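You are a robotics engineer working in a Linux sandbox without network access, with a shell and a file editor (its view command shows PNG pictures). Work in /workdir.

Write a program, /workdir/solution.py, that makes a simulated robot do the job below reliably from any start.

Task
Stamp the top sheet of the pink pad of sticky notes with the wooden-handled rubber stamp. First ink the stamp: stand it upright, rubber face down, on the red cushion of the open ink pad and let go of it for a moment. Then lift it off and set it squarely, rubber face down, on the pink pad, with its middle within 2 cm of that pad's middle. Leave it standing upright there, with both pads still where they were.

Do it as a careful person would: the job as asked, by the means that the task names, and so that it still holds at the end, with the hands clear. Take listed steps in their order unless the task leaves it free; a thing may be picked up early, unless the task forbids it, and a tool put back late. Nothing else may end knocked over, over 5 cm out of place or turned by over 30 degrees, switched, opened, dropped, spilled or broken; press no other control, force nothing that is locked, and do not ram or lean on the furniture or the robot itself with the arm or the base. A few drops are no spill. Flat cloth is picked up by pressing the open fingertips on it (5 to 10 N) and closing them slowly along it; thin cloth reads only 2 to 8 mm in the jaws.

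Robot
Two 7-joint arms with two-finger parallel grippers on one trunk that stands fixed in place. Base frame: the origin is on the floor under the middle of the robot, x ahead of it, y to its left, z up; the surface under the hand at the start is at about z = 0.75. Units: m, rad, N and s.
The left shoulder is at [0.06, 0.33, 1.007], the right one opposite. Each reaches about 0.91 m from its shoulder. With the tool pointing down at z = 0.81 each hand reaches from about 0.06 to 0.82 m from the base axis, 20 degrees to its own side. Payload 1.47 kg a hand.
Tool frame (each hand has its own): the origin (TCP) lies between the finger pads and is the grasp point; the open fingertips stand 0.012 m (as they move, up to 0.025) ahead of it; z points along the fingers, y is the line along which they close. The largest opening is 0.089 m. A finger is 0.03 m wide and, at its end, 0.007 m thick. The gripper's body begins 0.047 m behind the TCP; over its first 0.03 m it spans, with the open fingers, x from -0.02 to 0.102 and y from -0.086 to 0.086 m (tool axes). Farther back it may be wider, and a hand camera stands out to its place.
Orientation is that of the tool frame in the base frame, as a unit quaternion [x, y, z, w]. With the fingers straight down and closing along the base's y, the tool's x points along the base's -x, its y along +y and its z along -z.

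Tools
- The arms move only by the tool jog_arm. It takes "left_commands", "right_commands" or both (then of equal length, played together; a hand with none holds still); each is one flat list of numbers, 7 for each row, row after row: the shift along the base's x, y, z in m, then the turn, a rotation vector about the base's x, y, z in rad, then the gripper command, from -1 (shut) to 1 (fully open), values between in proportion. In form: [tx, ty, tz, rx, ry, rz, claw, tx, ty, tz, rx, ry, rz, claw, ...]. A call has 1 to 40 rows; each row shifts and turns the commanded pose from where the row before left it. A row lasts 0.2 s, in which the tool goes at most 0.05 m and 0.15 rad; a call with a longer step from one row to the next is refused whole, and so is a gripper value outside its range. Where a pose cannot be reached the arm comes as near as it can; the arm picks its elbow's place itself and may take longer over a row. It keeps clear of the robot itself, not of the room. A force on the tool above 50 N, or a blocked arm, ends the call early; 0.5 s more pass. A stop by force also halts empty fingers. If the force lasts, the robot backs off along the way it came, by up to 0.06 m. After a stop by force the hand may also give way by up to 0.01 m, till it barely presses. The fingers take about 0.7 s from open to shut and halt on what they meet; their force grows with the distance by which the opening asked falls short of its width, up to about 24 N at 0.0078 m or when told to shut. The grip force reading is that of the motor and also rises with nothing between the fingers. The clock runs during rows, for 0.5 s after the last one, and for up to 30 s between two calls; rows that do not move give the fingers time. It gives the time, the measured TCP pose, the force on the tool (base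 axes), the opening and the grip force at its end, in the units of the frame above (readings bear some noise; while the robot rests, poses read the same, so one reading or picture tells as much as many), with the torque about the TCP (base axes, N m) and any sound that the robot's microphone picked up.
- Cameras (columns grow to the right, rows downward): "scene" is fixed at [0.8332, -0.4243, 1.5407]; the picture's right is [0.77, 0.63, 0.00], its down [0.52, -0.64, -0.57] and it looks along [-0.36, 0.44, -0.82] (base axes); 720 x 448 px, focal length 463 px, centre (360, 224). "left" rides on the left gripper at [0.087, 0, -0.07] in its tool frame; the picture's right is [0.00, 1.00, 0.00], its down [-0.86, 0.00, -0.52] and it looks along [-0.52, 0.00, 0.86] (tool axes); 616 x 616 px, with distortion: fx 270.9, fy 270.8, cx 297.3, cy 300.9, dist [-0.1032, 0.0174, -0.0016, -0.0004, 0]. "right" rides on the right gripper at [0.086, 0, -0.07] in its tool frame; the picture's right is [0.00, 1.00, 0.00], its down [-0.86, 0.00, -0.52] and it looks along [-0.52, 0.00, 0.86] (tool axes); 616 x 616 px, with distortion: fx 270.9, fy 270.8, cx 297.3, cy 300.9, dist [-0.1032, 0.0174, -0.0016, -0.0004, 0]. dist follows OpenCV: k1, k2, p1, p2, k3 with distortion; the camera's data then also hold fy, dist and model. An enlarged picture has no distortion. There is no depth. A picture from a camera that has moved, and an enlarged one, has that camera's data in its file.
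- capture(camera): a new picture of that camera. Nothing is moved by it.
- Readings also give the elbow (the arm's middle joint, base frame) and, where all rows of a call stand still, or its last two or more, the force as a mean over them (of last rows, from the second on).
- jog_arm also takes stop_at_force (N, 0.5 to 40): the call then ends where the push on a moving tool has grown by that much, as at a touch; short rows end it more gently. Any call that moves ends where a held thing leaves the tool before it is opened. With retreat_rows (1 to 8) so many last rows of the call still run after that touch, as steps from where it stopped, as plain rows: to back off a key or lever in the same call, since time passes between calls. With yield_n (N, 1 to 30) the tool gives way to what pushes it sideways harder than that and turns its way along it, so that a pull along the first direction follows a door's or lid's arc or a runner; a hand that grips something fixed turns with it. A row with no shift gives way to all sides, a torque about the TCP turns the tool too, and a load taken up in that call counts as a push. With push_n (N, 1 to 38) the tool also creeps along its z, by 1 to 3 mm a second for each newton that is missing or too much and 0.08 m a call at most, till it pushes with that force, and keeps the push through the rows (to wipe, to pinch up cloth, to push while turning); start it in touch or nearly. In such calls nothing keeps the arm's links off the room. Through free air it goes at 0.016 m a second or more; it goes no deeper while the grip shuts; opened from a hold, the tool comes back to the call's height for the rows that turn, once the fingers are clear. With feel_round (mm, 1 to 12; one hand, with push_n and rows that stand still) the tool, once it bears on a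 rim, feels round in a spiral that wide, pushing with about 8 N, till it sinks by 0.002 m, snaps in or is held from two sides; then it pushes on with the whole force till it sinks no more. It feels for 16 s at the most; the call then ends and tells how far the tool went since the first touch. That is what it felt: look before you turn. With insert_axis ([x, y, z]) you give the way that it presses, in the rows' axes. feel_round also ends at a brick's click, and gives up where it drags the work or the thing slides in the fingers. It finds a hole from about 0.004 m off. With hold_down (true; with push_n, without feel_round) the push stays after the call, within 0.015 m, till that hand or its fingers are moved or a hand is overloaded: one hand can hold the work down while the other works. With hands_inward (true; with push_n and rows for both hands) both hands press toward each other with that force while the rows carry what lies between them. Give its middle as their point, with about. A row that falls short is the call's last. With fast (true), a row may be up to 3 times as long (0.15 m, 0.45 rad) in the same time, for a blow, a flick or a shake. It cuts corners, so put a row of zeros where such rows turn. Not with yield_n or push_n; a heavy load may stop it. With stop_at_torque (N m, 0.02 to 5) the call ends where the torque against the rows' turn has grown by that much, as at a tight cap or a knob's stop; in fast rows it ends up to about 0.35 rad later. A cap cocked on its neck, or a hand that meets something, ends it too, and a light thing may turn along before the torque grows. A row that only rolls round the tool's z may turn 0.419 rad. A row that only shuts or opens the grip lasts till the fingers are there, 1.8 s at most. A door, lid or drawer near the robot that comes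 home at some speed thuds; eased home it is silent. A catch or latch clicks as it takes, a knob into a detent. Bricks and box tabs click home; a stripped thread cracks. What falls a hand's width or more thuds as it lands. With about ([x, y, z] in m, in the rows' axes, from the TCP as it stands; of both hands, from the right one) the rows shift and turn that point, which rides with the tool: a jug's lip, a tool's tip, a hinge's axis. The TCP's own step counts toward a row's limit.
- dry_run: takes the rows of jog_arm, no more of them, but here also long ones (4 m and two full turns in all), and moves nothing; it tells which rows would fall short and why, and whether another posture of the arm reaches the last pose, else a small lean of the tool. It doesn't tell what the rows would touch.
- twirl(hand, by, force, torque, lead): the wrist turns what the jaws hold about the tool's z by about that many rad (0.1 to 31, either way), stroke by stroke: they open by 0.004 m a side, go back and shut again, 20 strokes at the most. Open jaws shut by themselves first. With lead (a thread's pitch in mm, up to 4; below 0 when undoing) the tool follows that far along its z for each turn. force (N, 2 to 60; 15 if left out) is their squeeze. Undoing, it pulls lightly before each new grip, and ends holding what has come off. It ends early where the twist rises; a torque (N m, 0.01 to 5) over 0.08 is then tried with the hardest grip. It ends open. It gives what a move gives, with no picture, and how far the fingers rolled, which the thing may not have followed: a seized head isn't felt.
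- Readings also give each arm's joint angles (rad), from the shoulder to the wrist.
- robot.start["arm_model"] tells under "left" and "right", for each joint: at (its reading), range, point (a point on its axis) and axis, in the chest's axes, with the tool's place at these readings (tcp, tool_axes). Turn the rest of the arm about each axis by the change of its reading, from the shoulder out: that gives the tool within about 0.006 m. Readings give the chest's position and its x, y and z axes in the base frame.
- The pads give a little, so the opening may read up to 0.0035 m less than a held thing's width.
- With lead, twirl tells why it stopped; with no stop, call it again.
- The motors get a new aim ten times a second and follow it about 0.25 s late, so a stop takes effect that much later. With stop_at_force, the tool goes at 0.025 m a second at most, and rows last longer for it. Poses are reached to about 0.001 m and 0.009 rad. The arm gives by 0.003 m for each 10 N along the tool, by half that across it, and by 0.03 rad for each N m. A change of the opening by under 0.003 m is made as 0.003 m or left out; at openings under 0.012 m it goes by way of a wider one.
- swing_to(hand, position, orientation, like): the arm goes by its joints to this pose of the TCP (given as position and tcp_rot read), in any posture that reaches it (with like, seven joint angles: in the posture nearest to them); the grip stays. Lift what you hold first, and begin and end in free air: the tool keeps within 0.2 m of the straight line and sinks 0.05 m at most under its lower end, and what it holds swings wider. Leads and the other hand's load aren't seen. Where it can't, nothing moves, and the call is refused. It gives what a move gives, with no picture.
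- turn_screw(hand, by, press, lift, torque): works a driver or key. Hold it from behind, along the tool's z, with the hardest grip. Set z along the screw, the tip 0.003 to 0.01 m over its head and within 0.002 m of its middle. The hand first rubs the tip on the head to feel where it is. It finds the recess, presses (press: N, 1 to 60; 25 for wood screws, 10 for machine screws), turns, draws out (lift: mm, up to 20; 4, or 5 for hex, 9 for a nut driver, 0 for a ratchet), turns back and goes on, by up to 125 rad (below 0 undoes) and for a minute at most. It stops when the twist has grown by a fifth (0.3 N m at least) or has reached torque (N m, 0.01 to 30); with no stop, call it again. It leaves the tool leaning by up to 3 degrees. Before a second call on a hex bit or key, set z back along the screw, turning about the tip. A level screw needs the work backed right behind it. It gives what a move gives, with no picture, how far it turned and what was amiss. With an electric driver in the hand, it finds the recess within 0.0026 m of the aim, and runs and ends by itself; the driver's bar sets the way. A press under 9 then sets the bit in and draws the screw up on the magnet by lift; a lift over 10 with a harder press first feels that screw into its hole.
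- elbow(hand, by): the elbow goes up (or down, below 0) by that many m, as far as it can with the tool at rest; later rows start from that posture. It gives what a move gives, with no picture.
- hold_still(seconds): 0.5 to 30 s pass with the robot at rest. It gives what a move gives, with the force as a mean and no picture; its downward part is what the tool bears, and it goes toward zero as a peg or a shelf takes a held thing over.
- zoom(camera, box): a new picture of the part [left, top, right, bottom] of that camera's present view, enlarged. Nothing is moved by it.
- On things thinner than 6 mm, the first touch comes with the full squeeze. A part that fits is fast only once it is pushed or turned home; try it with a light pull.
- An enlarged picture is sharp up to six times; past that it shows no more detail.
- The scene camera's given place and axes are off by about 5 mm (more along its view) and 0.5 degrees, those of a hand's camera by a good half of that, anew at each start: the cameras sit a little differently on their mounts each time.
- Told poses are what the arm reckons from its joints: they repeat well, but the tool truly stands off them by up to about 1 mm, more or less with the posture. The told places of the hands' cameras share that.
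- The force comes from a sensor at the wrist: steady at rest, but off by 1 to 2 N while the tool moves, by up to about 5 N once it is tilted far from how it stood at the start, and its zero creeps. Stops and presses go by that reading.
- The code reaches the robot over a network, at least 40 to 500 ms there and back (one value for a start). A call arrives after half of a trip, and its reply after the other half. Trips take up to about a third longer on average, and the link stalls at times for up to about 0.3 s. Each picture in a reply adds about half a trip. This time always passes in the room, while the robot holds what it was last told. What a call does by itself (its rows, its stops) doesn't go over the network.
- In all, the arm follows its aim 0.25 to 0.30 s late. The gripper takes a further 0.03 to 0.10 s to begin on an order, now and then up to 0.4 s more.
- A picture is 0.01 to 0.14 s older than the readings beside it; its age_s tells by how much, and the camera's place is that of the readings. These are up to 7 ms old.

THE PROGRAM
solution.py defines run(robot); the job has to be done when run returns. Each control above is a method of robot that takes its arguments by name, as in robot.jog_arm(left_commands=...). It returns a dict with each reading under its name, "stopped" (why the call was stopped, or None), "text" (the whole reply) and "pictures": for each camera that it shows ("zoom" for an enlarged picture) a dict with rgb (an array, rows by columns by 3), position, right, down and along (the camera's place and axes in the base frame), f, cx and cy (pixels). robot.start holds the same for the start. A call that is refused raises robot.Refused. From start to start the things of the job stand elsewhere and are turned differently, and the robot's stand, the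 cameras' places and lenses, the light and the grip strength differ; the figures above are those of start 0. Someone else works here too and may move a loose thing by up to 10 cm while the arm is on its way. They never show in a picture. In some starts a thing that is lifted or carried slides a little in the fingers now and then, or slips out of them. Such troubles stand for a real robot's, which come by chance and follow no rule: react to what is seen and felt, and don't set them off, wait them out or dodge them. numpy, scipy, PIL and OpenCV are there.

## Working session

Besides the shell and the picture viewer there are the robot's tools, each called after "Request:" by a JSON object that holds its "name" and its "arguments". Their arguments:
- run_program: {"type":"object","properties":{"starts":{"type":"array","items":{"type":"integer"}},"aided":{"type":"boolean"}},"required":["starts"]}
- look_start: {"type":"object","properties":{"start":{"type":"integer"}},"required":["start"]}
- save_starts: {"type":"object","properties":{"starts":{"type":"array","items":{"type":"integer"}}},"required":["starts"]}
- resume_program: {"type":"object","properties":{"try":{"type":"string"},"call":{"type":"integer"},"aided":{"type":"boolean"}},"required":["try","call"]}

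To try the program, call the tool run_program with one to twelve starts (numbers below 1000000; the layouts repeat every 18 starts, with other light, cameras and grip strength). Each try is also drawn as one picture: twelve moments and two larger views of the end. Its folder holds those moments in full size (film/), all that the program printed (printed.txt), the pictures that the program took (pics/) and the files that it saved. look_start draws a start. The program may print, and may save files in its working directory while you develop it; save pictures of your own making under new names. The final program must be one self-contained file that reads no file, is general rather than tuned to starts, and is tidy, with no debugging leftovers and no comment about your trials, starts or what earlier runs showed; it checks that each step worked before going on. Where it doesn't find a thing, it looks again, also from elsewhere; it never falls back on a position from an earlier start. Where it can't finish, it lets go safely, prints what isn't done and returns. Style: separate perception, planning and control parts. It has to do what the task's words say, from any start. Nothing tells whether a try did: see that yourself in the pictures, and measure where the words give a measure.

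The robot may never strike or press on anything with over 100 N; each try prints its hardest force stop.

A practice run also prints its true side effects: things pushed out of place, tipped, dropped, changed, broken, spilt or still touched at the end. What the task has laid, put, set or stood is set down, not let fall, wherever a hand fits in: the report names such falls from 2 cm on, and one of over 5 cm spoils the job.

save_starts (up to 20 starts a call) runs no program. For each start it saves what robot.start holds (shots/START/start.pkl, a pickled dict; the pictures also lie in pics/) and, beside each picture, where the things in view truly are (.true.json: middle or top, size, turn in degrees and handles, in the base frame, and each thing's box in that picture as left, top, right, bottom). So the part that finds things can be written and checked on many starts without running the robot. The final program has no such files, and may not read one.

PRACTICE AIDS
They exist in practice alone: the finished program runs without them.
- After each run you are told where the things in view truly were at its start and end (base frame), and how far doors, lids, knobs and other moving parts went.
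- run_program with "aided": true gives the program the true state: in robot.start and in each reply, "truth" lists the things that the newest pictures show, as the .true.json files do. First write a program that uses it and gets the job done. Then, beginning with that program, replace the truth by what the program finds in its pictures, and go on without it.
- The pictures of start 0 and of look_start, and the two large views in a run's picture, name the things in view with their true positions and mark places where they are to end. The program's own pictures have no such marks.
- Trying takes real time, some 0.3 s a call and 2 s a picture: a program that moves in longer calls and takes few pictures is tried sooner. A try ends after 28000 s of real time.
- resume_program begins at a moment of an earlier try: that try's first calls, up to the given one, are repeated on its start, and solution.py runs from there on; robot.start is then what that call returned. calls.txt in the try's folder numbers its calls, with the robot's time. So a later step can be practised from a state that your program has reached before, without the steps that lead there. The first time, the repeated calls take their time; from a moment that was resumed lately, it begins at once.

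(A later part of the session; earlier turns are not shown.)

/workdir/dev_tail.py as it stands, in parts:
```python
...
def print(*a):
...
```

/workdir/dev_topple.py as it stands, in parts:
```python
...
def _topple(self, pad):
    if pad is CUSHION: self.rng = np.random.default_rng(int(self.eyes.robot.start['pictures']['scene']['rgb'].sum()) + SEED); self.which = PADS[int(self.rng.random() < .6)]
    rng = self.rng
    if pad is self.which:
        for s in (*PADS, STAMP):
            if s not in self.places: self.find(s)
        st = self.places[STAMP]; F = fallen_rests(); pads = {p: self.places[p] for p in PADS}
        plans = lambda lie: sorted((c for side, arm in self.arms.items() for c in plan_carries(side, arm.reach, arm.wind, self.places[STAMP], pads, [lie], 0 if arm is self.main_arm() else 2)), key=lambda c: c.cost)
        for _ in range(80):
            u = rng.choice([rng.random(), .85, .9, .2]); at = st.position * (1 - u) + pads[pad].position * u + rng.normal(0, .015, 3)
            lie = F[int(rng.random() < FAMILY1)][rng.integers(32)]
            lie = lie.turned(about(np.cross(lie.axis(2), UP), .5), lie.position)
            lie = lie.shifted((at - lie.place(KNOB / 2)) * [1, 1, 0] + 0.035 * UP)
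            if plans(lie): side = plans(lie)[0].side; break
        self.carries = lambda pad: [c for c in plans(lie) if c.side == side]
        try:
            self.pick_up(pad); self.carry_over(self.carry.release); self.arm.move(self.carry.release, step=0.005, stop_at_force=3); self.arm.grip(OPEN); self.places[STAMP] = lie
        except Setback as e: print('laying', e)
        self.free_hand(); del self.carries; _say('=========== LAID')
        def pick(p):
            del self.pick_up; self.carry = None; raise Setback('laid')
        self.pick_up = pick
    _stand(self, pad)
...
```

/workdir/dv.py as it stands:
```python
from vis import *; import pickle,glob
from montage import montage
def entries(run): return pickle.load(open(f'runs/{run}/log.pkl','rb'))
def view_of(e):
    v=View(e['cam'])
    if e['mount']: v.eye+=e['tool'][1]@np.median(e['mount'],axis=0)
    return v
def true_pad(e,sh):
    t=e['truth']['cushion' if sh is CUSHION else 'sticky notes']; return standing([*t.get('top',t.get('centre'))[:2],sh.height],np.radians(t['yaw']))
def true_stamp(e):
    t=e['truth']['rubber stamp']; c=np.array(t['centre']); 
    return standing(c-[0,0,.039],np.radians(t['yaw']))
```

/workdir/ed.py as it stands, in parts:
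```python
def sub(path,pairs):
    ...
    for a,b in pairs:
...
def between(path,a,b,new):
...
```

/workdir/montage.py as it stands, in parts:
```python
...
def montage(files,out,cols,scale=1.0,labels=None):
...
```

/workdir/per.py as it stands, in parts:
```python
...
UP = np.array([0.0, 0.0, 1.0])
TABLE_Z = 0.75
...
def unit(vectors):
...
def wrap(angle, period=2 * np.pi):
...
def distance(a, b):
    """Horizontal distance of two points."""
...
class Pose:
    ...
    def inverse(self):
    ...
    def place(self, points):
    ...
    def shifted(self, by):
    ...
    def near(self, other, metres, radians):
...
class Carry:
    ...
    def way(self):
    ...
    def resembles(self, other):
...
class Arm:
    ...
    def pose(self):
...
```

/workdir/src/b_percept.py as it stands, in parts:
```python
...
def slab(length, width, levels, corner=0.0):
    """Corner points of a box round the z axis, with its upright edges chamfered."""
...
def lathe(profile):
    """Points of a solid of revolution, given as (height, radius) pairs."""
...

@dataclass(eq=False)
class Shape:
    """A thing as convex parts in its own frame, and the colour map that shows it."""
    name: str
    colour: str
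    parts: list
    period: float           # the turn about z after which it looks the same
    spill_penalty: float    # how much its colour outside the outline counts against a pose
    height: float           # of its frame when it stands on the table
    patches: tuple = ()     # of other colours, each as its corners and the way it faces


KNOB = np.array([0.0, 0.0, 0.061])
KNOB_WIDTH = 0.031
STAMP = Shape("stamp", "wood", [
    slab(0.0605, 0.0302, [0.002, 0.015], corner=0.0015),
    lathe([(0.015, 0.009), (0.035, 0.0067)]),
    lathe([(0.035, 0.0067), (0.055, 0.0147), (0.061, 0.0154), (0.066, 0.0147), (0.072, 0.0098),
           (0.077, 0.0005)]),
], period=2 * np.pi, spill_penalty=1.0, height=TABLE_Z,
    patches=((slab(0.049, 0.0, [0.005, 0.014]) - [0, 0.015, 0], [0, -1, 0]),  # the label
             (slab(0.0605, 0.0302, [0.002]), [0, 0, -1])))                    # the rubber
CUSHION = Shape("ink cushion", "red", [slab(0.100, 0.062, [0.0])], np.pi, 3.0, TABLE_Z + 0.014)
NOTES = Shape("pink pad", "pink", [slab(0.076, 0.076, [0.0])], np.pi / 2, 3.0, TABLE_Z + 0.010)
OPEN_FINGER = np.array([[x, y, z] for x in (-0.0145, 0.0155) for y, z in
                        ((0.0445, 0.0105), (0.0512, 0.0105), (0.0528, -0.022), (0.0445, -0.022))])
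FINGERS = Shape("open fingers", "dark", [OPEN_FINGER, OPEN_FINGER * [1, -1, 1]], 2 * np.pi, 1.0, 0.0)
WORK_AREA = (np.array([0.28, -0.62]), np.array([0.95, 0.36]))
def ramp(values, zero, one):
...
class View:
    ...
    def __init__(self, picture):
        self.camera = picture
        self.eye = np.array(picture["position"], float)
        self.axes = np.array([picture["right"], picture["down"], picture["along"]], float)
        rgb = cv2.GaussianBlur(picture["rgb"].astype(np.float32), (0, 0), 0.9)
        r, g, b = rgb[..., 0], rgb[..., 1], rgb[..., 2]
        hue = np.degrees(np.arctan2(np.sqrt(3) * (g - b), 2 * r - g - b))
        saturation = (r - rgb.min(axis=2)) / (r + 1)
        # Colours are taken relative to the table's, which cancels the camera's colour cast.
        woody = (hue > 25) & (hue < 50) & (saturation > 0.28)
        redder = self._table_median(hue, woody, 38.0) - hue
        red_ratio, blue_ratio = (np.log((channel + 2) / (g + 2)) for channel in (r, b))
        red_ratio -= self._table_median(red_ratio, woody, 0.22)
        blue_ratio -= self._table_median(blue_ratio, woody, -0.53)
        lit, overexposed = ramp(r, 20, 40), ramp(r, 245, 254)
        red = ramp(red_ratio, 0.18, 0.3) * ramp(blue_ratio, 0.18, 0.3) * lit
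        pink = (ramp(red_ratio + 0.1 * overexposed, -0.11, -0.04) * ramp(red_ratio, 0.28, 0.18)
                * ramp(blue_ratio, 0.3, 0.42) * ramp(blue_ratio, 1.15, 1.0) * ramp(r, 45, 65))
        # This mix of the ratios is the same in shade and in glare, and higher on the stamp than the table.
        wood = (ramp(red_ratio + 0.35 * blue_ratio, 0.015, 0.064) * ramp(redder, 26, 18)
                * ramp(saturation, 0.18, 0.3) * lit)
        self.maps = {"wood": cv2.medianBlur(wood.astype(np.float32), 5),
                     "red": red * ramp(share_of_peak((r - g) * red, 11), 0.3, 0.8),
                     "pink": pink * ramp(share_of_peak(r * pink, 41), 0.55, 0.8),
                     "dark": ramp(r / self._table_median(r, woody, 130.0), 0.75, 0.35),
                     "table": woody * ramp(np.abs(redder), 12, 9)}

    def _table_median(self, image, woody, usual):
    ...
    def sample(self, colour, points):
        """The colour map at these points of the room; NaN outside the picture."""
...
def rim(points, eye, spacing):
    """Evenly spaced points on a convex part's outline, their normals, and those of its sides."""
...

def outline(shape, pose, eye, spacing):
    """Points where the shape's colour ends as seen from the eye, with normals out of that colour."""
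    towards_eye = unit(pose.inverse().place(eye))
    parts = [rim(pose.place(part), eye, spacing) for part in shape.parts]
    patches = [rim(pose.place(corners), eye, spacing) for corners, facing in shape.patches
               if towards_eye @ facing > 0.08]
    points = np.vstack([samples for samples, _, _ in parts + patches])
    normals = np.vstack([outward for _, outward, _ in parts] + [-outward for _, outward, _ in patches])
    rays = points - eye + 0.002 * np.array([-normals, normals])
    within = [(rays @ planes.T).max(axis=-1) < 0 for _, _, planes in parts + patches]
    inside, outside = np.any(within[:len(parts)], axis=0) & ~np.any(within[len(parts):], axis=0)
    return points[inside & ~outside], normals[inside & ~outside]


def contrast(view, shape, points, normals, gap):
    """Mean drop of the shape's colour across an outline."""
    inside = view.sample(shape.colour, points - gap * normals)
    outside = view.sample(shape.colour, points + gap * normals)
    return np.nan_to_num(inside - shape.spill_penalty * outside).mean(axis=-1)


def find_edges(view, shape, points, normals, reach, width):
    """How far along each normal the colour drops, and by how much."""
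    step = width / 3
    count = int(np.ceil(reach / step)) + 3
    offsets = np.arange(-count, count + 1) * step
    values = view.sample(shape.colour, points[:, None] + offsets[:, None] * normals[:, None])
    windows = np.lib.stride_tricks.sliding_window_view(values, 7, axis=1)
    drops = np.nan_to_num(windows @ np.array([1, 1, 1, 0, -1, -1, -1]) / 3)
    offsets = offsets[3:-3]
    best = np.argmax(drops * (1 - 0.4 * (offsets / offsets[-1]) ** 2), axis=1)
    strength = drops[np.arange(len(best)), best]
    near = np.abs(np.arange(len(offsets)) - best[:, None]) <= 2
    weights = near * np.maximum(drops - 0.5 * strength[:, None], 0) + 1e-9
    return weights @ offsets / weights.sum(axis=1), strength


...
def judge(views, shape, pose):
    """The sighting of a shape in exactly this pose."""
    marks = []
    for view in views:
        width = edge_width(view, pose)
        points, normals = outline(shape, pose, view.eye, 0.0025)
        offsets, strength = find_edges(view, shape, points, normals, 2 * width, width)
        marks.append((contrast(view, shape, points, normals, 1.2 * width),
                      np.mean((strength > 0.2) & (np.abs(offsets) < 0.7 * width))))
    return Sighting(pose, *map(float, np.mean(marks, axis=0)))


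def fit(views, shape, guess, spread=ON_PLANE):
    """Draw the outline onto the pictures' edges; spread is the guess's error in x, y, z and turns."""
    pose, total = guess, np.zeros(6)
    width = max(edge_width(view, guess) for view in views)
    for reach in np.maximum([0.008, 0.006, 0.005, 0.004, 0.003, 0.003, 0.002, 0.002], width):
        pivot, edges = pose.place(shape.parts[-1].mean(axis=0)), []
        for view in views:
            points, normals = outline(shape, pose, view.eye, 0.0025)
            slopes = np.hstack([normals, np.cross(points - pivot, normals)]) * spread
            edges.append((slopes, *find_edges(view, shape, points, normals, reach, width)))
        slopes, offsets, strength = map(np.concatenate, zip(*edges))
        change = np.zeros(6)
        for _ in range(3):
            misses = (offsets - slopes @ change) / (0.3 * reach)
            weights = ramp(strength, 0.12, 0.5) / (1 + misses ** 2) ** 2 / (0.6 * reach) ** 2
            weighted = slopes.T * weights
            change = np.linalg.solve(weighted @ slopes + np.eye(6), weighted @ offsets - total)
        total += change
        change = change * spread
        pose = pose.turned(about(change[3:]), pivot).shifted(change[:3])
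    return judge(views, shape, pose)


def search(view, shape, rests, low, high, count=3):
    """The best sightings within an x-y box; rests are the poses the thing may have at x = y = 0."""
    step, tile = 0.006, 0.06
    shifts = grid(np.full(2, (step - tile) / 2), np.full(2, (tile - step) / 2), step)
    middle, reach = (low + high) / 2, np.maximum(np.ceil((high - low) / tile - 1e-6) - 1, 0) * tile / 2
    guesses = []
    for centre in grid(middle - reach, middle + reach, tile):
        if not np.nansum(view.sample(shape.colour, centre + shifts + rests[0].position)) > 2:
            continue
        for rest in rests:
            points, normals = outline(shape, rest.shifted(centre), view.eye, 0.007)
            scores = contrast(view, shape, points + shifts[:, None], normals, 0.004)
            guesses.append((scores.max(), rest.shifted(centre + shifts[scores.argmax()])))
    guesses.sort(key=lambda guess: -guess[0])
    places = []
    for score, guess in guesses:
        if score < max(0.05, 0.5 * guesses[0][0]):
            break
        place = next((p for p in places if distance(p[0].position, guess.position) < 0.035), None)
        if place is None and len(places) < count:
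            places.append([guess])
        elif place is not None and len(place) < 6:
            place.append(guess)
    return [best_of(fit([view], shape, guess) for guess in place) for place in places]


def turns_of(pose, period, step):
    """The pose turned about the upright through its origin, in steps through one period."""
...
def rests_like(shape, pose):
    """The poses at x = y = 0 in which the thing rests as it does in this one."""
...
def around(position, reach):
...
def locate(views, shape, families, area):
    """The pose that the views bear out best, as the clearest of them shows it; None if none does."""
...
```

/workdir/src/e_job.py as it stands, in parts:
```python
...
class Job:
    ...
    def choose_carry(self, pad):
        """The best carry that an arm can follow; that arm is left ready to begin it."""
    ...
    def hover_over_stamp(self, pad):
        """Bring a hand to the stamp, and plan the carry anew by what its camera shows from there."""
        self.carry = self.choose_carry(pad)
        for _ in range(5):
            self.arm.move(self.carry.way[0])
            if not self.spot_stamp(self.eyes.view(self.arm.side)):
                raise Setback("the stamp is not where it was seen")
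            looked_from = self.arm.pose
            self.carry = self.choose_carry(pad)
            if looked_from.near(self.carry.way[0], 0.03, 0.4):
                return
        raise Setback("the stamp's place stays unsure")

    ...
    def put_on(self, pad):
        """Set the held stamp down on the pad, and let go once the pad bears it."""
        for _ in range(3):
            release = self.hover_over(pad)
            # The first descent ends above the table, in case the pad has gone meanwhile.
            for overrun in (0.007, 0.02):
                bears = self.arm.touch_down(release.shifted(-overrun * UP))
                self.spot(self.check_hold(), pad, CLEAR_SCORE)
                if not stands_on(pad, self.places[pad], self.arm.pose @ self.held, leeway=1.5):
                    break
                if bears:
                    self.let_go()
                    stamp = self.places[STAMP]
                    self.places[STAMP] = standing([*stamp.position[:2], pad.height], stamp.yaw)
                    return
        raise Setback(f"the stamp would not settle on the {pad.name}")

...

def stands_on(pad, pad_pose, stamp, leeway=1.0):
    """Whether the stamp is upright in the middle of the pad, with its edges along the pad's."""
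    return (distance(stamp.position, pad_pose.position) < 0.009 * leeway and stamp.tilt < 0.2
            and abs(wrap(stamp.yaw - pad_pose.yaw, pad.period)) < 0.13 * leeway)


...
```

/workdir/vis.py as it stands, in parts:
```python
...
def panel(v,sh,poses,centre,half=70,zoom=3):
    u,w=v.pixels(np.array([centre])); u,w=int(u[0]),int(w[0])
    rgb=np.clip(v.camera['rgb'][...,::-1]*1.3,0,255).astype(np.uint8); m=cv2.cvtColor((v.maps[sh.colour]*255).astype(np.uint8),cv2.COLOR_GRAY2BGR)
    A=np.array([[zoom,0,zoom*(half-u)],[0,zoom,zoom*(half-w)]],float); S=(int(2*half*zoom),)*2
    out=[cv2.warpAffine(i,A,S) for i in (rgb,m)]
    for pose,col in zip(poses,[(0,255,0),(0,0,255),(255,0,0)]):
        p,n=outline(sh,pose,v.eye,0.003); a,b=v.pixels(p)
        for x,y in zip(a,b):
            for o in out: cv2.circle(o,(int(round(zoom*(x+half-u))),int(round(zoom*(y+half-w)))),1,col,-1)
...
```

View /workdir/pics/m.png

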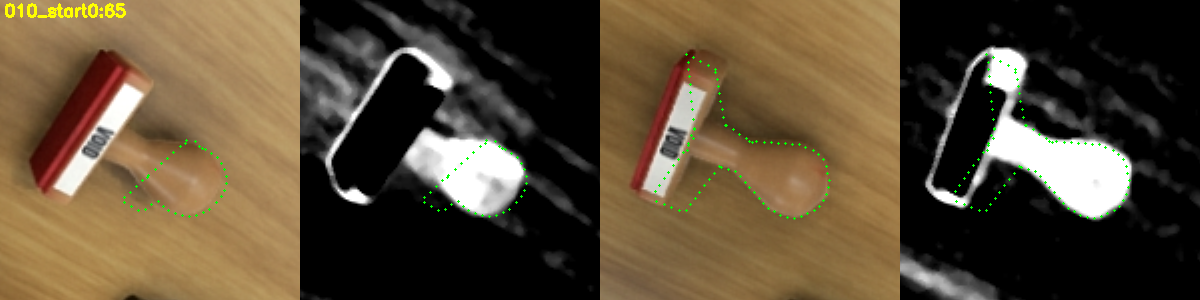

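```bash
cd /workdir && python3 - <<'E'
from ed import *
P='src/b_percept.py'
between(P,'@dataclass(eq=False)\nclass Shape','OPEN_FINGER =','''@dataclass(eq=False)
class Shape:
    """A thing as convex parts in its own frame, and the colour map that shows it."""
    name: str
    colour: str
    parts: list
    period: float = 2 * np.pi   # the turn about z after which it looks the same
    spill_penalty: float = 1.0  # how much its colour outside the outline counts against a pose
    height: float = TABLE_Z     # of its frame when it stands on the table
    patches: tuple = ()         # flat shapes of other colours on it, each with the way it faces


KNOB = np.array([0.0, 0.0, 0.061])
KNOB_WIDTH = 0.031
LABEL = Shape("label", "white", [slab(0.049, 0.0, [0.005, 0.014]) - [0, 0.015, 0]])
RUBBER = Shape("rubber", "red", [slab(0.0605, 0.0302, [0.002])])
STAMP = Shape("stamp", "wood", [
    slab(0.0605, 0.0302, [0.002, 0.015], corner=0.0015),
    lathe([(0.015, 0.009), (0.035, 0.0067)]),
    lathe([(0.035, 0.0067), (0.055, 0.0147), (0.061, 0.0154), (0.066, 0.0147), (0.072, 0.0098),
           (0.077, 0.0005)]),
], patches=((LABEL, [0, -1, 0]), (RUBBER, [0, 0, -1])))
CUSHION = Shape("ink cushion", "red", [slab(0.100, 0.062, [0.0])], np.pi, 3.0, TABLE_Z + 0.014)
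NOTES = Shape("pink pad", "pink", [slab(0.076, 0.076, [0.0])], np.pi / 2, 3.0, TABLE_Z + 0.010)
''')
sub(P,[(", OPEN_FINGER * [1, -1, 1]], 2 * np.pi, 1.0, 0.0)",", OPEN_FINGER * [1, -1, 1]])"),
('''        self.maps = {"wood"''','''        brightness = r / self._table_median(r, woody, 130.0)
        self.maps = {"wood"'''),
('''"dark": ramp(r / self._table_median(r, woody, 130.0), 0.75, 0.35),''','''"white": ramp(blue_ratio, 0.15, 0.3) * ramp(red_ratio, 0, -0.08) * ramp(brightness, 0.4, 0.7),
                     "dark": ramp(brightness, 0.75, 0.35),'''),
('''            points, normals = outline(shape, rest.shifted(centre), view.eye, 0.007)
            scores = contrast(view, shape, points + shifts[:, None], normals, 0.004)
''','''            scores = contrast(view, outline(shape, rest.shifted(centre), view.eye, 0.007), 0.004,
                              shifts[:, None])
'''),
('''        points, normals = outline(shape, pose, view.eye, 0.0025)
        offsets, strength = find_edges(view, shape, points, normals, 2 * width, width)
        marks.append((contrast(view, shape, points, normals, 1.2 * width),
''','''        borders = outline(shape, pose, view.eye, 0.0025)
        _, _, offsets, strength = find_edges(view, borders, 2 * width, width)
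        marks.append((contrast(view, borders, 1.2 * width),
'''),
('''        pivot, edges = pose.place(shape.parts[-1].mean(axis=0)), []
        for view in views:
            points, normals = outline(shape, pose, view.eye, 0.0025)
            slopes = np.hstack([normals, np.cross(points - pivot, normals)]) * spread
            edges.append((slopes, *find_edges(view, shape, points, normals, reach, width)))
        slopes, offsets, strength = map(np.concatenate, zip(*edges))
''','''        edges = [find_edges(view, outline(shape, pose, view.eye, 0.0025), reach, width) for view in views]
        points, normals, offsets, strength = map(np.concatenate, zip(*edges))
        pivot = pose.place(shape.parts[-1].mean(axis=0))
        slopes = np.hstack([normals, np.cross(points - pivot, normals)]) * spread
''')])
between(P,'def outline','    windows = ','''def outline(shape, pose, eye, spacing):
    """The shape's and its patches' borders as seen from the eye: (shape, points, outward normals)."""
    towards_eye = unit(pose.inverse().place(eye))
    patches = [patch for patch, facing in shape.patches if towards_eye @ facing > 0.08]
    owners = [shape] * len(shape.parts) + patches
    rims = [rim(pose.place(part), eye, spacing) for owner in (shape, *patches) for part in owner.parts]
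    points, normals = (np.vstack([each[k] for each in rims]) for k in (0, 1))
    rays = points - eye + 0.002 * np.array([-normals, normals])
    shown = np.full(rays.shape[:2], None)
    for owner, (_, _, planes) in zip(owners, rims):
        shown[(rays @ planes.T).max(axis=-1) < 0] = owner
    borders = []
    for owner in (shape, *patches):
        sense = (shown[0] == owner).astype(int) - (shown[1] == owner)
        if sense.any():
            borders.append((owner, points[sense != 0], (normals * sense[:, None])[sense != 0]))
    return borders


def contrast(view, borders, gap, shift=0.0):
    """Mean drop of the colours across their borders."""
    drops = [view.sample(shape.colour, points + shift - gap * normals)
             - view.sample(shape.colour, points + shift + gap * normals) * shape.spill_penalty
             for shape, points, normals in borders]
    return np.nan_to_num(np.concatenate(drops, axis=-1)).mean(axis=-1)


def find_edges(view, borders, reach, width):
    """The borders' points and normals, how far along each the colour drops, and by how much."""
    step = width / 3
    count = int(np.ceil(reach / step)) + 3
    offsets = np.arange(-count, count + 1) * step
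    values = np.vstack([view.sample(shape.colour, points[:, None] + offsets[:, None] * normals[:, None])
                        for shape, points, normals in borders])
''')
sub(P,[('''    return weights @ offsets / weights.sum(axis=1), strength
''','''    points, normals = (np.vstack([border[k] for border in borders]) for k in (1, 2))
    return points, normals, weights @ offsets / weights.sum(axis=1), strength
''')])
sub('vis.py',[("p,n=outline(sh,pose,v.eye,0.003);","p=np.vstack([b[1] for b in outline(sh,pose,v.eye,0.003)]);"),
("m=cv2.cvtColor((v.maps[sh.colour]*255).astype(np.uint8),cv2.COLOR_GRAY2BGR)","m=(np.dstack([v.maps[c] for c in (('white','wood','red') if sh is STAMP else (sh.colour,)*3)])*[255,150,255]).astype(np.uint8)")])
sub('src/e_job.py',[('''            looked_from = self.arm.pose
            self.carry = self.choose_carry(pad)
            if looked_from.near(self.carry.way[0], 0.03, 0.4):
                return
''','''            looked_from, former = self.arm.pose, self.carry
            self.carry = self.choose_carry(pad)
            if looked_from.near(self.carry.way[0], 0.03, 0.4):
                return
            if not self.carry.resembles(former):
                self.failed.append(former)  # so as not to go back and forth between two
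''')])
sub('dev_topple.py',[("UP), .5), lie.position)","UP), .2), lie.position)"),("if plans(lie): side","if plans(lie) and plans(lie)[0].cost < 2.5: side"),("        except Setback as e: print('laying', e)","        except (Setback, Unfinished) as e: print('laying', e)"),("+ 0.035 * UP","+ 0.025 * UP")])
E
sh build.sh dev dev_topple.py; python3 t15.py 0.66 '01[01]_*'; python3 t14.py wood; python3 t16.py '00[67]_*'; python3 t8.py '007_*'; python3 t15.py 0.66 '01[01]_*' >/dev/null
```

```text
010_start0:65 tilt 89 z 0.766 knob err [-5 -1 -1] axis err 2 dtilt -1 scores [0.52, 0.64] sup 0.56 5.2s
010_start3:20 tilt 74 z 0.781 knob err [-4  1 -6] axis err 2 dtilt 2 scores [0.73, 0.66] sup 0.73 3.3s
010_start3:85 tilt 0 z 0.825 knob err [-1  2  0] axis err 0 dtilt 0 scores [0.86, 0.79] sup 0.76 2.9s
011_start1:20 tilt 91 z 0.78 knob err [-1  1 -1] axis err 4 dtilt -5 scores [0.78, 0.94] sup 0.77 3.2s
011_start1:45 tilt 0 z 0.811 knob err [-2 -1  0] axis err 0 dtilt 0 scores [0.66, 0.64] sup 0.78 3.2s
011_start2:40 tilt 0 z 0.821 knob err [0 0 1] axis err 0 dtilt 0 scores [0.53, 0.95] sup 0.61 3.4s
011_start4:45 tilt 0 z 0.811 knob err [1 3 4] axis err 0 dtilt 0 scores [0.59, 0.78] sup 0.75 2.4s
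011_start6:41 tilt 0 z 0.811 knob err [ 1 -3  3] axis err 0 dtilt 0 scores [0.67, 0.71] sup 0.58 2.9s
011_start7:18 tilt 0 z 0.811 knob err [1 0 1] axis err 0 dtilt 0 scores [0.53, 0.79] sup 0.61 2.9s
011_start8:39 tilt 89 z 0.766 knob err [ 0  3 -3] axis err 3 dtilt 3 scores [0.78, 0.89] sup 0.83 3.4s
011_start8:50 tilt 89 z 0.766 knob err [-1  2 -4] axis err 4 dtilt 5 scores [0.76, 0.88] sup 0.81 3.7s
011_start9:39 tilt 0 z 0.811 knob err [ 1 -2  3] axis err 0 dtilt 0 scores [0.74, 0.8] sup 0.76 3.4s
wood scene found 58 of 58 true pct [0.64 0.78 0.86 0.92] false [(108, np.float64(0.57)), (133, np.float64(0.47)), (123, np.float64(0.47))]
wood left found 100 of 116 true pct [0.   0.   0.63 0.72] false [(11, np.float64(0.51)), (132, np.float64(0.5)), (113, np.float64(0.5))]
  worst starts [(0.77, 121), (0.78, 3), (0.78, 109), (0.81, 9), (0.81, 118)]
check_hold 32 min [0.43 0.42] p5 [0.44 0.46] med [0.7  0.69 1.94 0.41] p95 [4.3 3.1] max [4.8 3.8]
check_standing 47 min [0.55 0.51] p5 [0.62 0.52] med [0.73 0.65 1.77 1.14] p95 [4.3 7.9] max [5.3 8.3]
hover_over_stamp 56 min [0.49 0.46] p5 [0.64 0.57] med [0.75 0.77 1.67 0.57] p95 [3.5 3.6] max [4.1 7.8]
pick_up 63 min [0.33 0.36] p5 [0.58 0.58] med [0.7  0.79 1.21 0.53] p95 [2.9 1.3] max [4.9 2.1]
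[('006_start20', 30, [0.33, 0.36, 1.98, 1.41]), ('007_start17', 35, [0.43, 0.48, 1.46, 1.0]), ('007_start17', 39, [0.43, 0.48, 1.29, 0.01]), ('007_start22', 122, [0.44, 0.47, 0.62, 0.49])]
red 116 min [0.56 0.19 0.01] med [0.75 1.64 0.4 ] p95 [0.81 3.09 0.79] max [0.85 4.8  0.87]
pink 160 min [0.47 0.12 0.  ] med [0.71 0.82 0.17] p95 [0.86 2.   0.73] max [1.   3.19 0.96]
Counter()
```

View /workdir/pics/m.png

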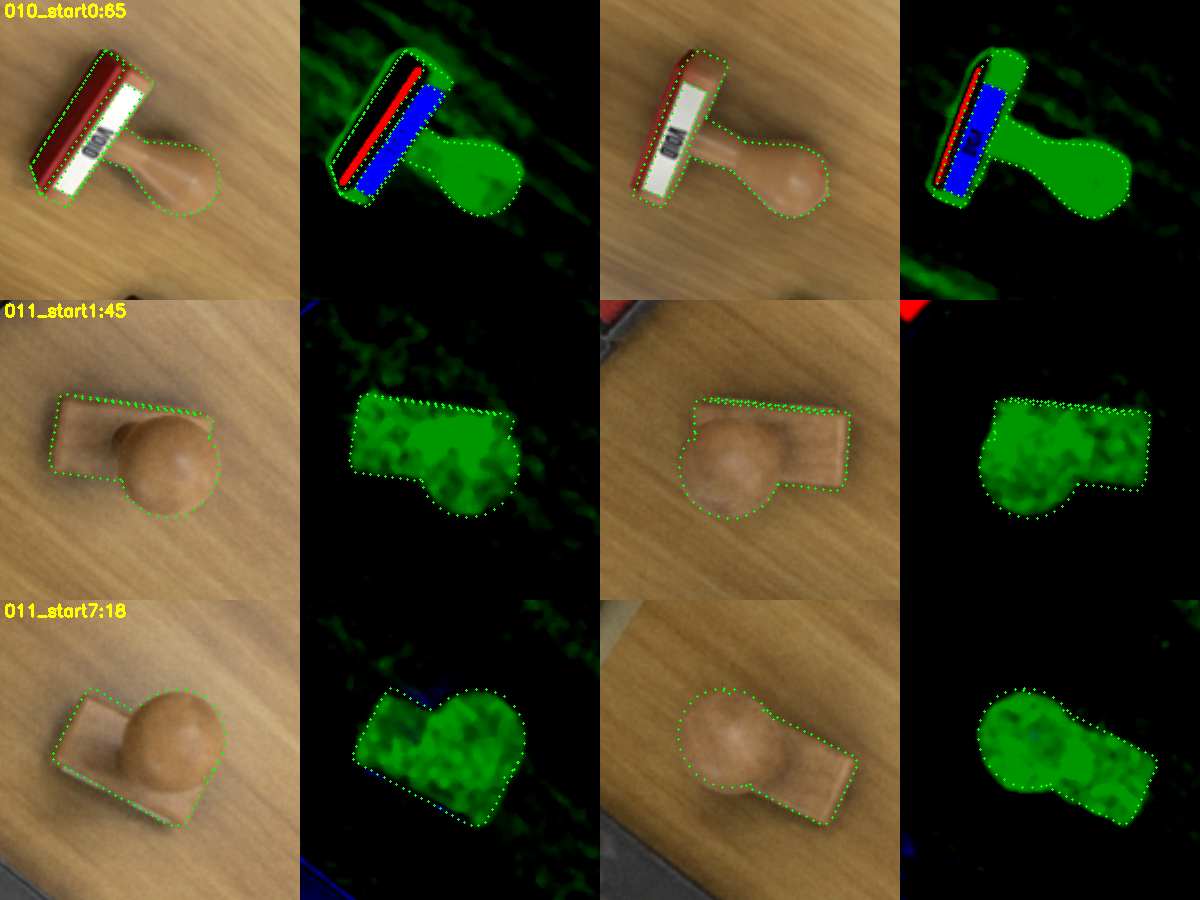

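```bash
cd /workdir && python3 - <<'E'
from ed import *
P='src/b_percept.py'
between(P,'    rays = points - eye + 0.002','def contrast','''    sources = np.repeat(owners, [len(samples) for samples, _, _ in rims])
    rays = points - eye + 0.002 * np.array([-normals, normals])
    shown = np.full(rays.shape[:2], None)  # what is seen just inside and just outside each point
    for owner, (_, _, planes) in zip(owners, rims):
        shown[(rays @ planes.T).max(axis=-1) < 0] = owner
    free = (shown[0] == sources) & (shown[1] != sources)
    borders = [(owner, free & (sources == owner)) for owner in (shape, *patches)]
    return [(owner, points[kept], normals[kept]) for owner, kept in borders if kept.any()]


''')
sub(P,[('RUBBER = Shape("rubber", "red"','RUBBER = Shape("rubber", "any red"'),('''                     "red": red *''','''                     "any red": red,
                     "red": red *''')])
sub('vis.py',[("('white','wood','red')","('white','wood','any red')")])
E
sed -i 's/^print(\[(x\[1\],x\[2\].*/B=[x for x in R if x[3][0]<.45 or x[3][2]>6 or x[3][3]>5]; print([(x[1],x[2],np.round(x[3],2).tolist()) for x in B][:8])/' t16.py
sh build.sh dev dev_topple.py; python3 t14.py wood; python3 t16.py '00[67]_*'; python3 t15.py 0.66 '01[01]_*' | cut -c1-110 | head -5
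```

```text
wood scene found 58 of 58 true pct [0.64 0.78 0.86 0.92] false [(102, np.float64(0.44)), (108, np.float64(0.43)), (136, np.float64(0.42))]
wood left found 100 of 116 true pct [0.   0.   0.62 0.71] false [(130, np.float64(0.49)), (123, np.float64(0.49)), (111, np.float64(0.49))]
  worst starts [(0.78, 3), (0.78, 109), (0.81, 118), (0.81, 139), (0.82, 9)]
check_hold 32 min [0.44 0.42] p5 [0.45 0.46] med [0.69 0.7  1.63 0.48] p95 [4.3 3.1] max [4.8 3.8]
check_standing 47 min [0.55 0.51] p5 [0.62 0.53] med [0.74 0.67 1.77 0.73] p95 [4.2 7.7] max [4.9 8.3]
hover_over_stamp 56 min [0.55 0.55] p5 [0.6 0.6] med [0.75 0.78 1.67 0.53] p95 [3.2 3.6] max [3.6 7.9]
pick_up 63 min [0.45 0.5 ] p5 [0.62 0.59] med [0.7  0.85 1.2  0.4 ] p95 [3.  1.3] max [4.9 2.1]
[('006_start12', 44, [0.7, 0.62, 1.32, 8.24]), ('006_start17', 53, [0.69, 0.56, 3.31, 7.49]), ('006_start19', 44, [0.66, 0.55, 2.09, 7.9]), ('006_start19', 62, [0.71, 0.58, 1.77, 8.32]), ('006_start20', 30, [0.45, 0.5, 1.72, 1.25]), ('006_start20', 44, [0.64, 0.62, 1.19, 7.23]), ('006_start24', 23, [0.77, 0.65, 3.3, 5.19]), ('006_start24', 44, [0.7, 0.55, 2.71, 7.84])]
010_start0:65 tilt 89 z 0.766 knob err [-4 -1  2] axis err 4 dtilt -3 scores [0.65, 0.68] sup 0.66 4.2s
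010_start3:20 tilt 74 z 0.781 knob err [-4  1 -6] axis err 2 dtilt 2 scores [0.73, 0.66] sup 0.73 2.4s
010_start3:85 tilt 0 z 0.825 knob err [-1  2 -1] axis err 0 dtilt 0 scores [0.9, 0.85] sup 0.81 2.2s
011_start1:20 tilt 91 z 0.78 knob err [-1  1 -1] axis err 4 dtilt -5 scores [0.78, 0.94] sup 0.77 2.6s
011_start1:45 tilt 0 z 0.811 knob err [-2 -1  0] axis err 0 dtilt 0 scores [0.61, 0.62] sup 0.65 2.4s
```

```bash
cd /workdir && cat > t17.py <<'E'
from dv import *; import sys
ims=[];lab=[]
for a in sys.argv[1:]:
    run,n=a.split(':'); e=[e for e in entries(run) if e['n']==int(n)][0]; v=view_of(e); p=true_stamp(e)
    s=locate([v],STAMP,[rests_like(STAMP,p)],around(p.position,.06))
    print(a,[(round(x.score,2),round(np.degrees(x.pose.yaw-p.yaw))) for x in [fit([v],STAMP,q) for q in turns_of(p,7,np.pi)[:2]]+[s]])
    ims.append(panel(v,STAMP,[s.pose],p.position+[0,0,.02],60,2.5)); lab.append(a)
montage(ims,'pics/m.png',2,1,lab)
E
python3 t17.py 006_start12:44 006_start19:44 006_start24:44 006_start20:30
```

```text
006_start12:44 [(0.67, 1), (0.7, 188), (0.7, 188)]
006_start19:44 [(0.64, 2), (0.64, 185), (0.64, 2)]
006_start24:44 [(0.65, 2), (0.7, 187), (0.7, 189)]
006_start20:30 [(0.45, -1), (0.71, 180), (0.71, 180)]
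```

View /workdir/pics/m.png

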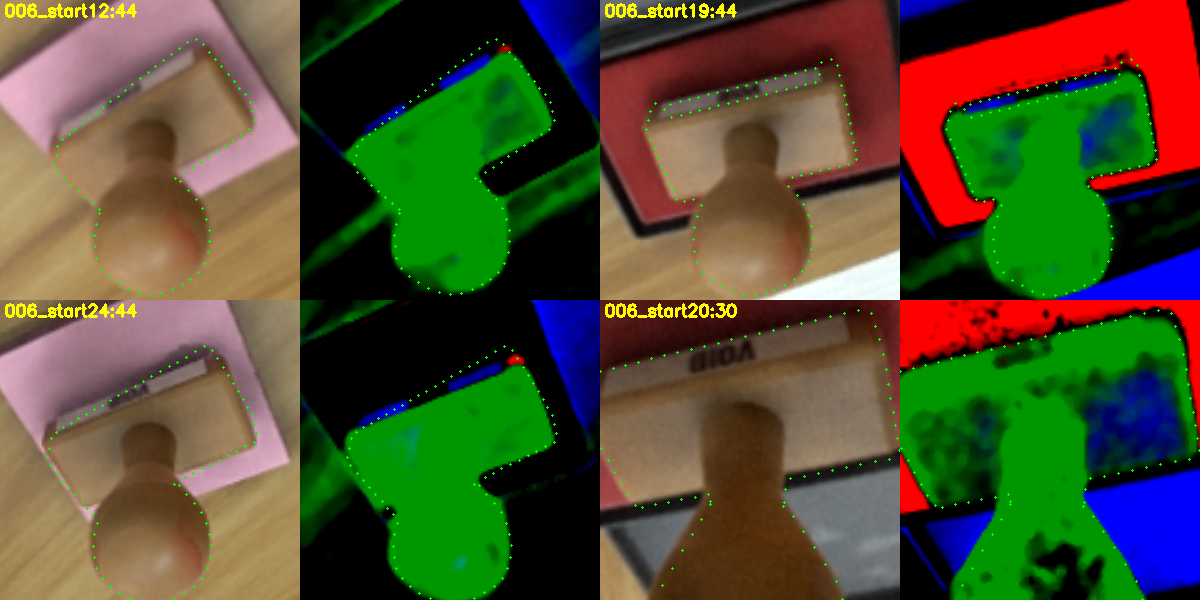

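```bash
cd /workdir && python3 - <<'E'
from ed import *
P='src/b_percept.py'
between(P,'    free = (shown[0]','def contrast','''    # Where a patch borders on the shape's own colour, that colour's edge is the one to go by.
    inward = (shown[0] == sources) & (sources != shape) & (shown[1] == shape)
    free = (shown[0] == sources) & (shown[1] != sources) & ~inward
    normals[inward] *= -1
    borders = [(shape, free & (sources == shape) | inward)]
    borders += [(patch, free & (sources == patch)) for patch in patches if patch.colour]
    return [(owner, points[kept], normals[kept]) for owner, kept in borders if kept.any()]


''')
sub(P,[('LABEL = Shape("label", "white"','LABEL = Shape("label", None'),
('''"white": ramp(blue_ratio, 0.15, 0.3) * ramp(red_ratio, 0, -0.08) * ramp(brightness, 0.4, 0.7),
                     "dark": ramp(brightness, 0.75, 0.35),''','''"dark": ramp(r / self._table_median(r, woody, 130.0), 0.75, 0.35),'''),
('''        brightness = r / self._table_median(r, woody, 130.0)
''','')])
sub('vis.py',[("('white','wood','any red')","('pink','wood','any red')")])
E
sh build.sh dev dev_topple.py; python3 t14.py wood; python3 t16.py '00[67]_*'; python3 t15.py 0.66 '01[01]_*' | cut -c1-110
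```

```text
wood scene found 58 of 58 true pct [0.66 0.78 0.86 0.92] false [(102, np.float64(0.44)), (108, np.float64(0.43)), (136, np.float64(0.42))]
wood left found 102 of 116 true pct [0.   0.   0.63 0.78] false [(130, np.float64(0.49)), (123, np.float64(0.49)), (111, np.float64(0.49))]
  worst starts [(0.78, 3), (0.78, 109), (0.8, 9), (0.83, 137), (0.84, 107)]
check_hold 32 min [0.44 0.42] p5 [0.46 0.46] med [0.67 0.67 1.95 0.46] p95 [4.3 3.1] max [4.8 3.8]
check_standing 47 min [0.59 0.52] p5 [0.65 0.53] med [0.79 0.7  1.65 0.51] p95 [3.1 5. ] max [4.  6.8]
hover_over_stamp 56 min [0.59 0.52] p5 [0.62 0.58] med [0.77 0.77 1.58 0.57] p95 [3.4 2.7] max [4.4 7.5]
pick_up 63 min [0.5  0.47] p5 [0.54 0.57] med [0.71 0.82 1.39 0.44] p95 [3.1 1.4] max [4.9 2.1]
[('006_start17', 53, [0.69, 0.56, 3.31, 7.49]), ('007_start22', 122, [0.44, 0.47, 0.62, 0.49]), ('007_start27', 51, [0.81, 0.53, 0.93, 5.71]), ('007_start27', 72, [0.73, 0.67, 1.09, 6.77]), ('007_start34', 27, [0.75, 0.57, 4.43, 7.12]), ('007_start34', 77, [0.76, 0.65, 1.36, 5.58])]
010_start0:65 tilt 89 z 0.766 knob err [-4 -2  1] axis err 2 dtilt -1 scores [0.36, 0.61] sup 0.43 4.2s
010_start3:20 tilt 74 z 0.781 knob err [-4  1 -6] axis err 2 dtilt 2 scores [0.73, 0.66] sup 0.73 2.6s
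010_start3:85 tilt 0 z 0.825 knob err [-1  2 -1] axis err 0 dtilt 0 scores [0.9, 0.85] sup 0.81 2.4s
011_start1:20 tilt 91 z 0.78 knob err [-1  1 -1] axis err 4 dtilt -5 scores [0.78, 0.94] sup 0.77 2.8s
011_start1:45 tilt 0 z 0.811 knob err [-2 -1  0] axis err 0 dtilt 0 scores [0.61, 0.62] sup 0.65 2.5s
011_start2:40 tilt 0 z 0.821 knob err [0 0 1] axis err 0 dtilt 0 scores [0.75, 0.87] sup 0.67 2.8s
011_start4:45 tilt 0 z 0.811 knob err [2 2 4] axis err 0 dtilt 0 scores [0.72, 0.79] sup 0.85 2.5s
011_start6:41 tilt 0 z 0.811 knob err [ 1 -3  3] axis err 0 dtilt 0 scores [0.66, 0.91] sup 0.69 2.6s
011_start7:18 tilt 0 z 0.811 knob err [1 0 1] axis err 0 dtilt 0 scores [0.53, 0.79] sup 0.61 2.7s
011_start8:39 tilt 89 z 0.766 knob err [ 0  3 -3] axis err 3 dtilt 3 scores [0.78, 0.89] sup 0.83 3.2s
011_start8:50 tilt 89 z 0.766 knob err [-1  2 -4] axis err 4 dtilt 5 scores [0.76, 0.89] sup 0.81 3.4s
011_start9:39 tilt 0 z 0.811 knob err [ 1 -2  3] axis err 0 dtilt 0 scores [0.73, 0.82] sup 0.72 3.2s
```

```bash
cd /workdir && sed -i 's/\[slab(0.0605, 0.0302, \[0.002\])\])/[slab(0.059, 0.029, [0.0, 0.0045])])/' src/b_percept.py && sh build.sh dev dev_topple.py; python3 t15.py 0.66 '010_start0' | cut -c1-110; python3 - <<'E'
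from ed import *
sub('src/e_job.py',[('''    return (distance(stamp.position, pad_pose.position) < 0.009 * leeway and stamp.tilt < 0.2
            and abs(wrap(stamp.yaw - pad_pose.yaw, pad.period)) < 0.13 * leeway)''','''    return (distance(stamp.position, pad_pose.position) < 0.012 and stamp.tilt < 0.2
            and abs(wrap(stamp.yaw - pad_pose.yaw, pad.period)) < 0.2)'''),(", leeway=1.0",""),(", leeway=1.5","")])
E
sh build.sh dev dev_topple.py
```

```text
010_start0:65 tilt 89 z 0.766 knob err [-4 -2  0] axis err 2 dtilt -1 scores [0.42, 0.61] sup 0.44 4.0s
```

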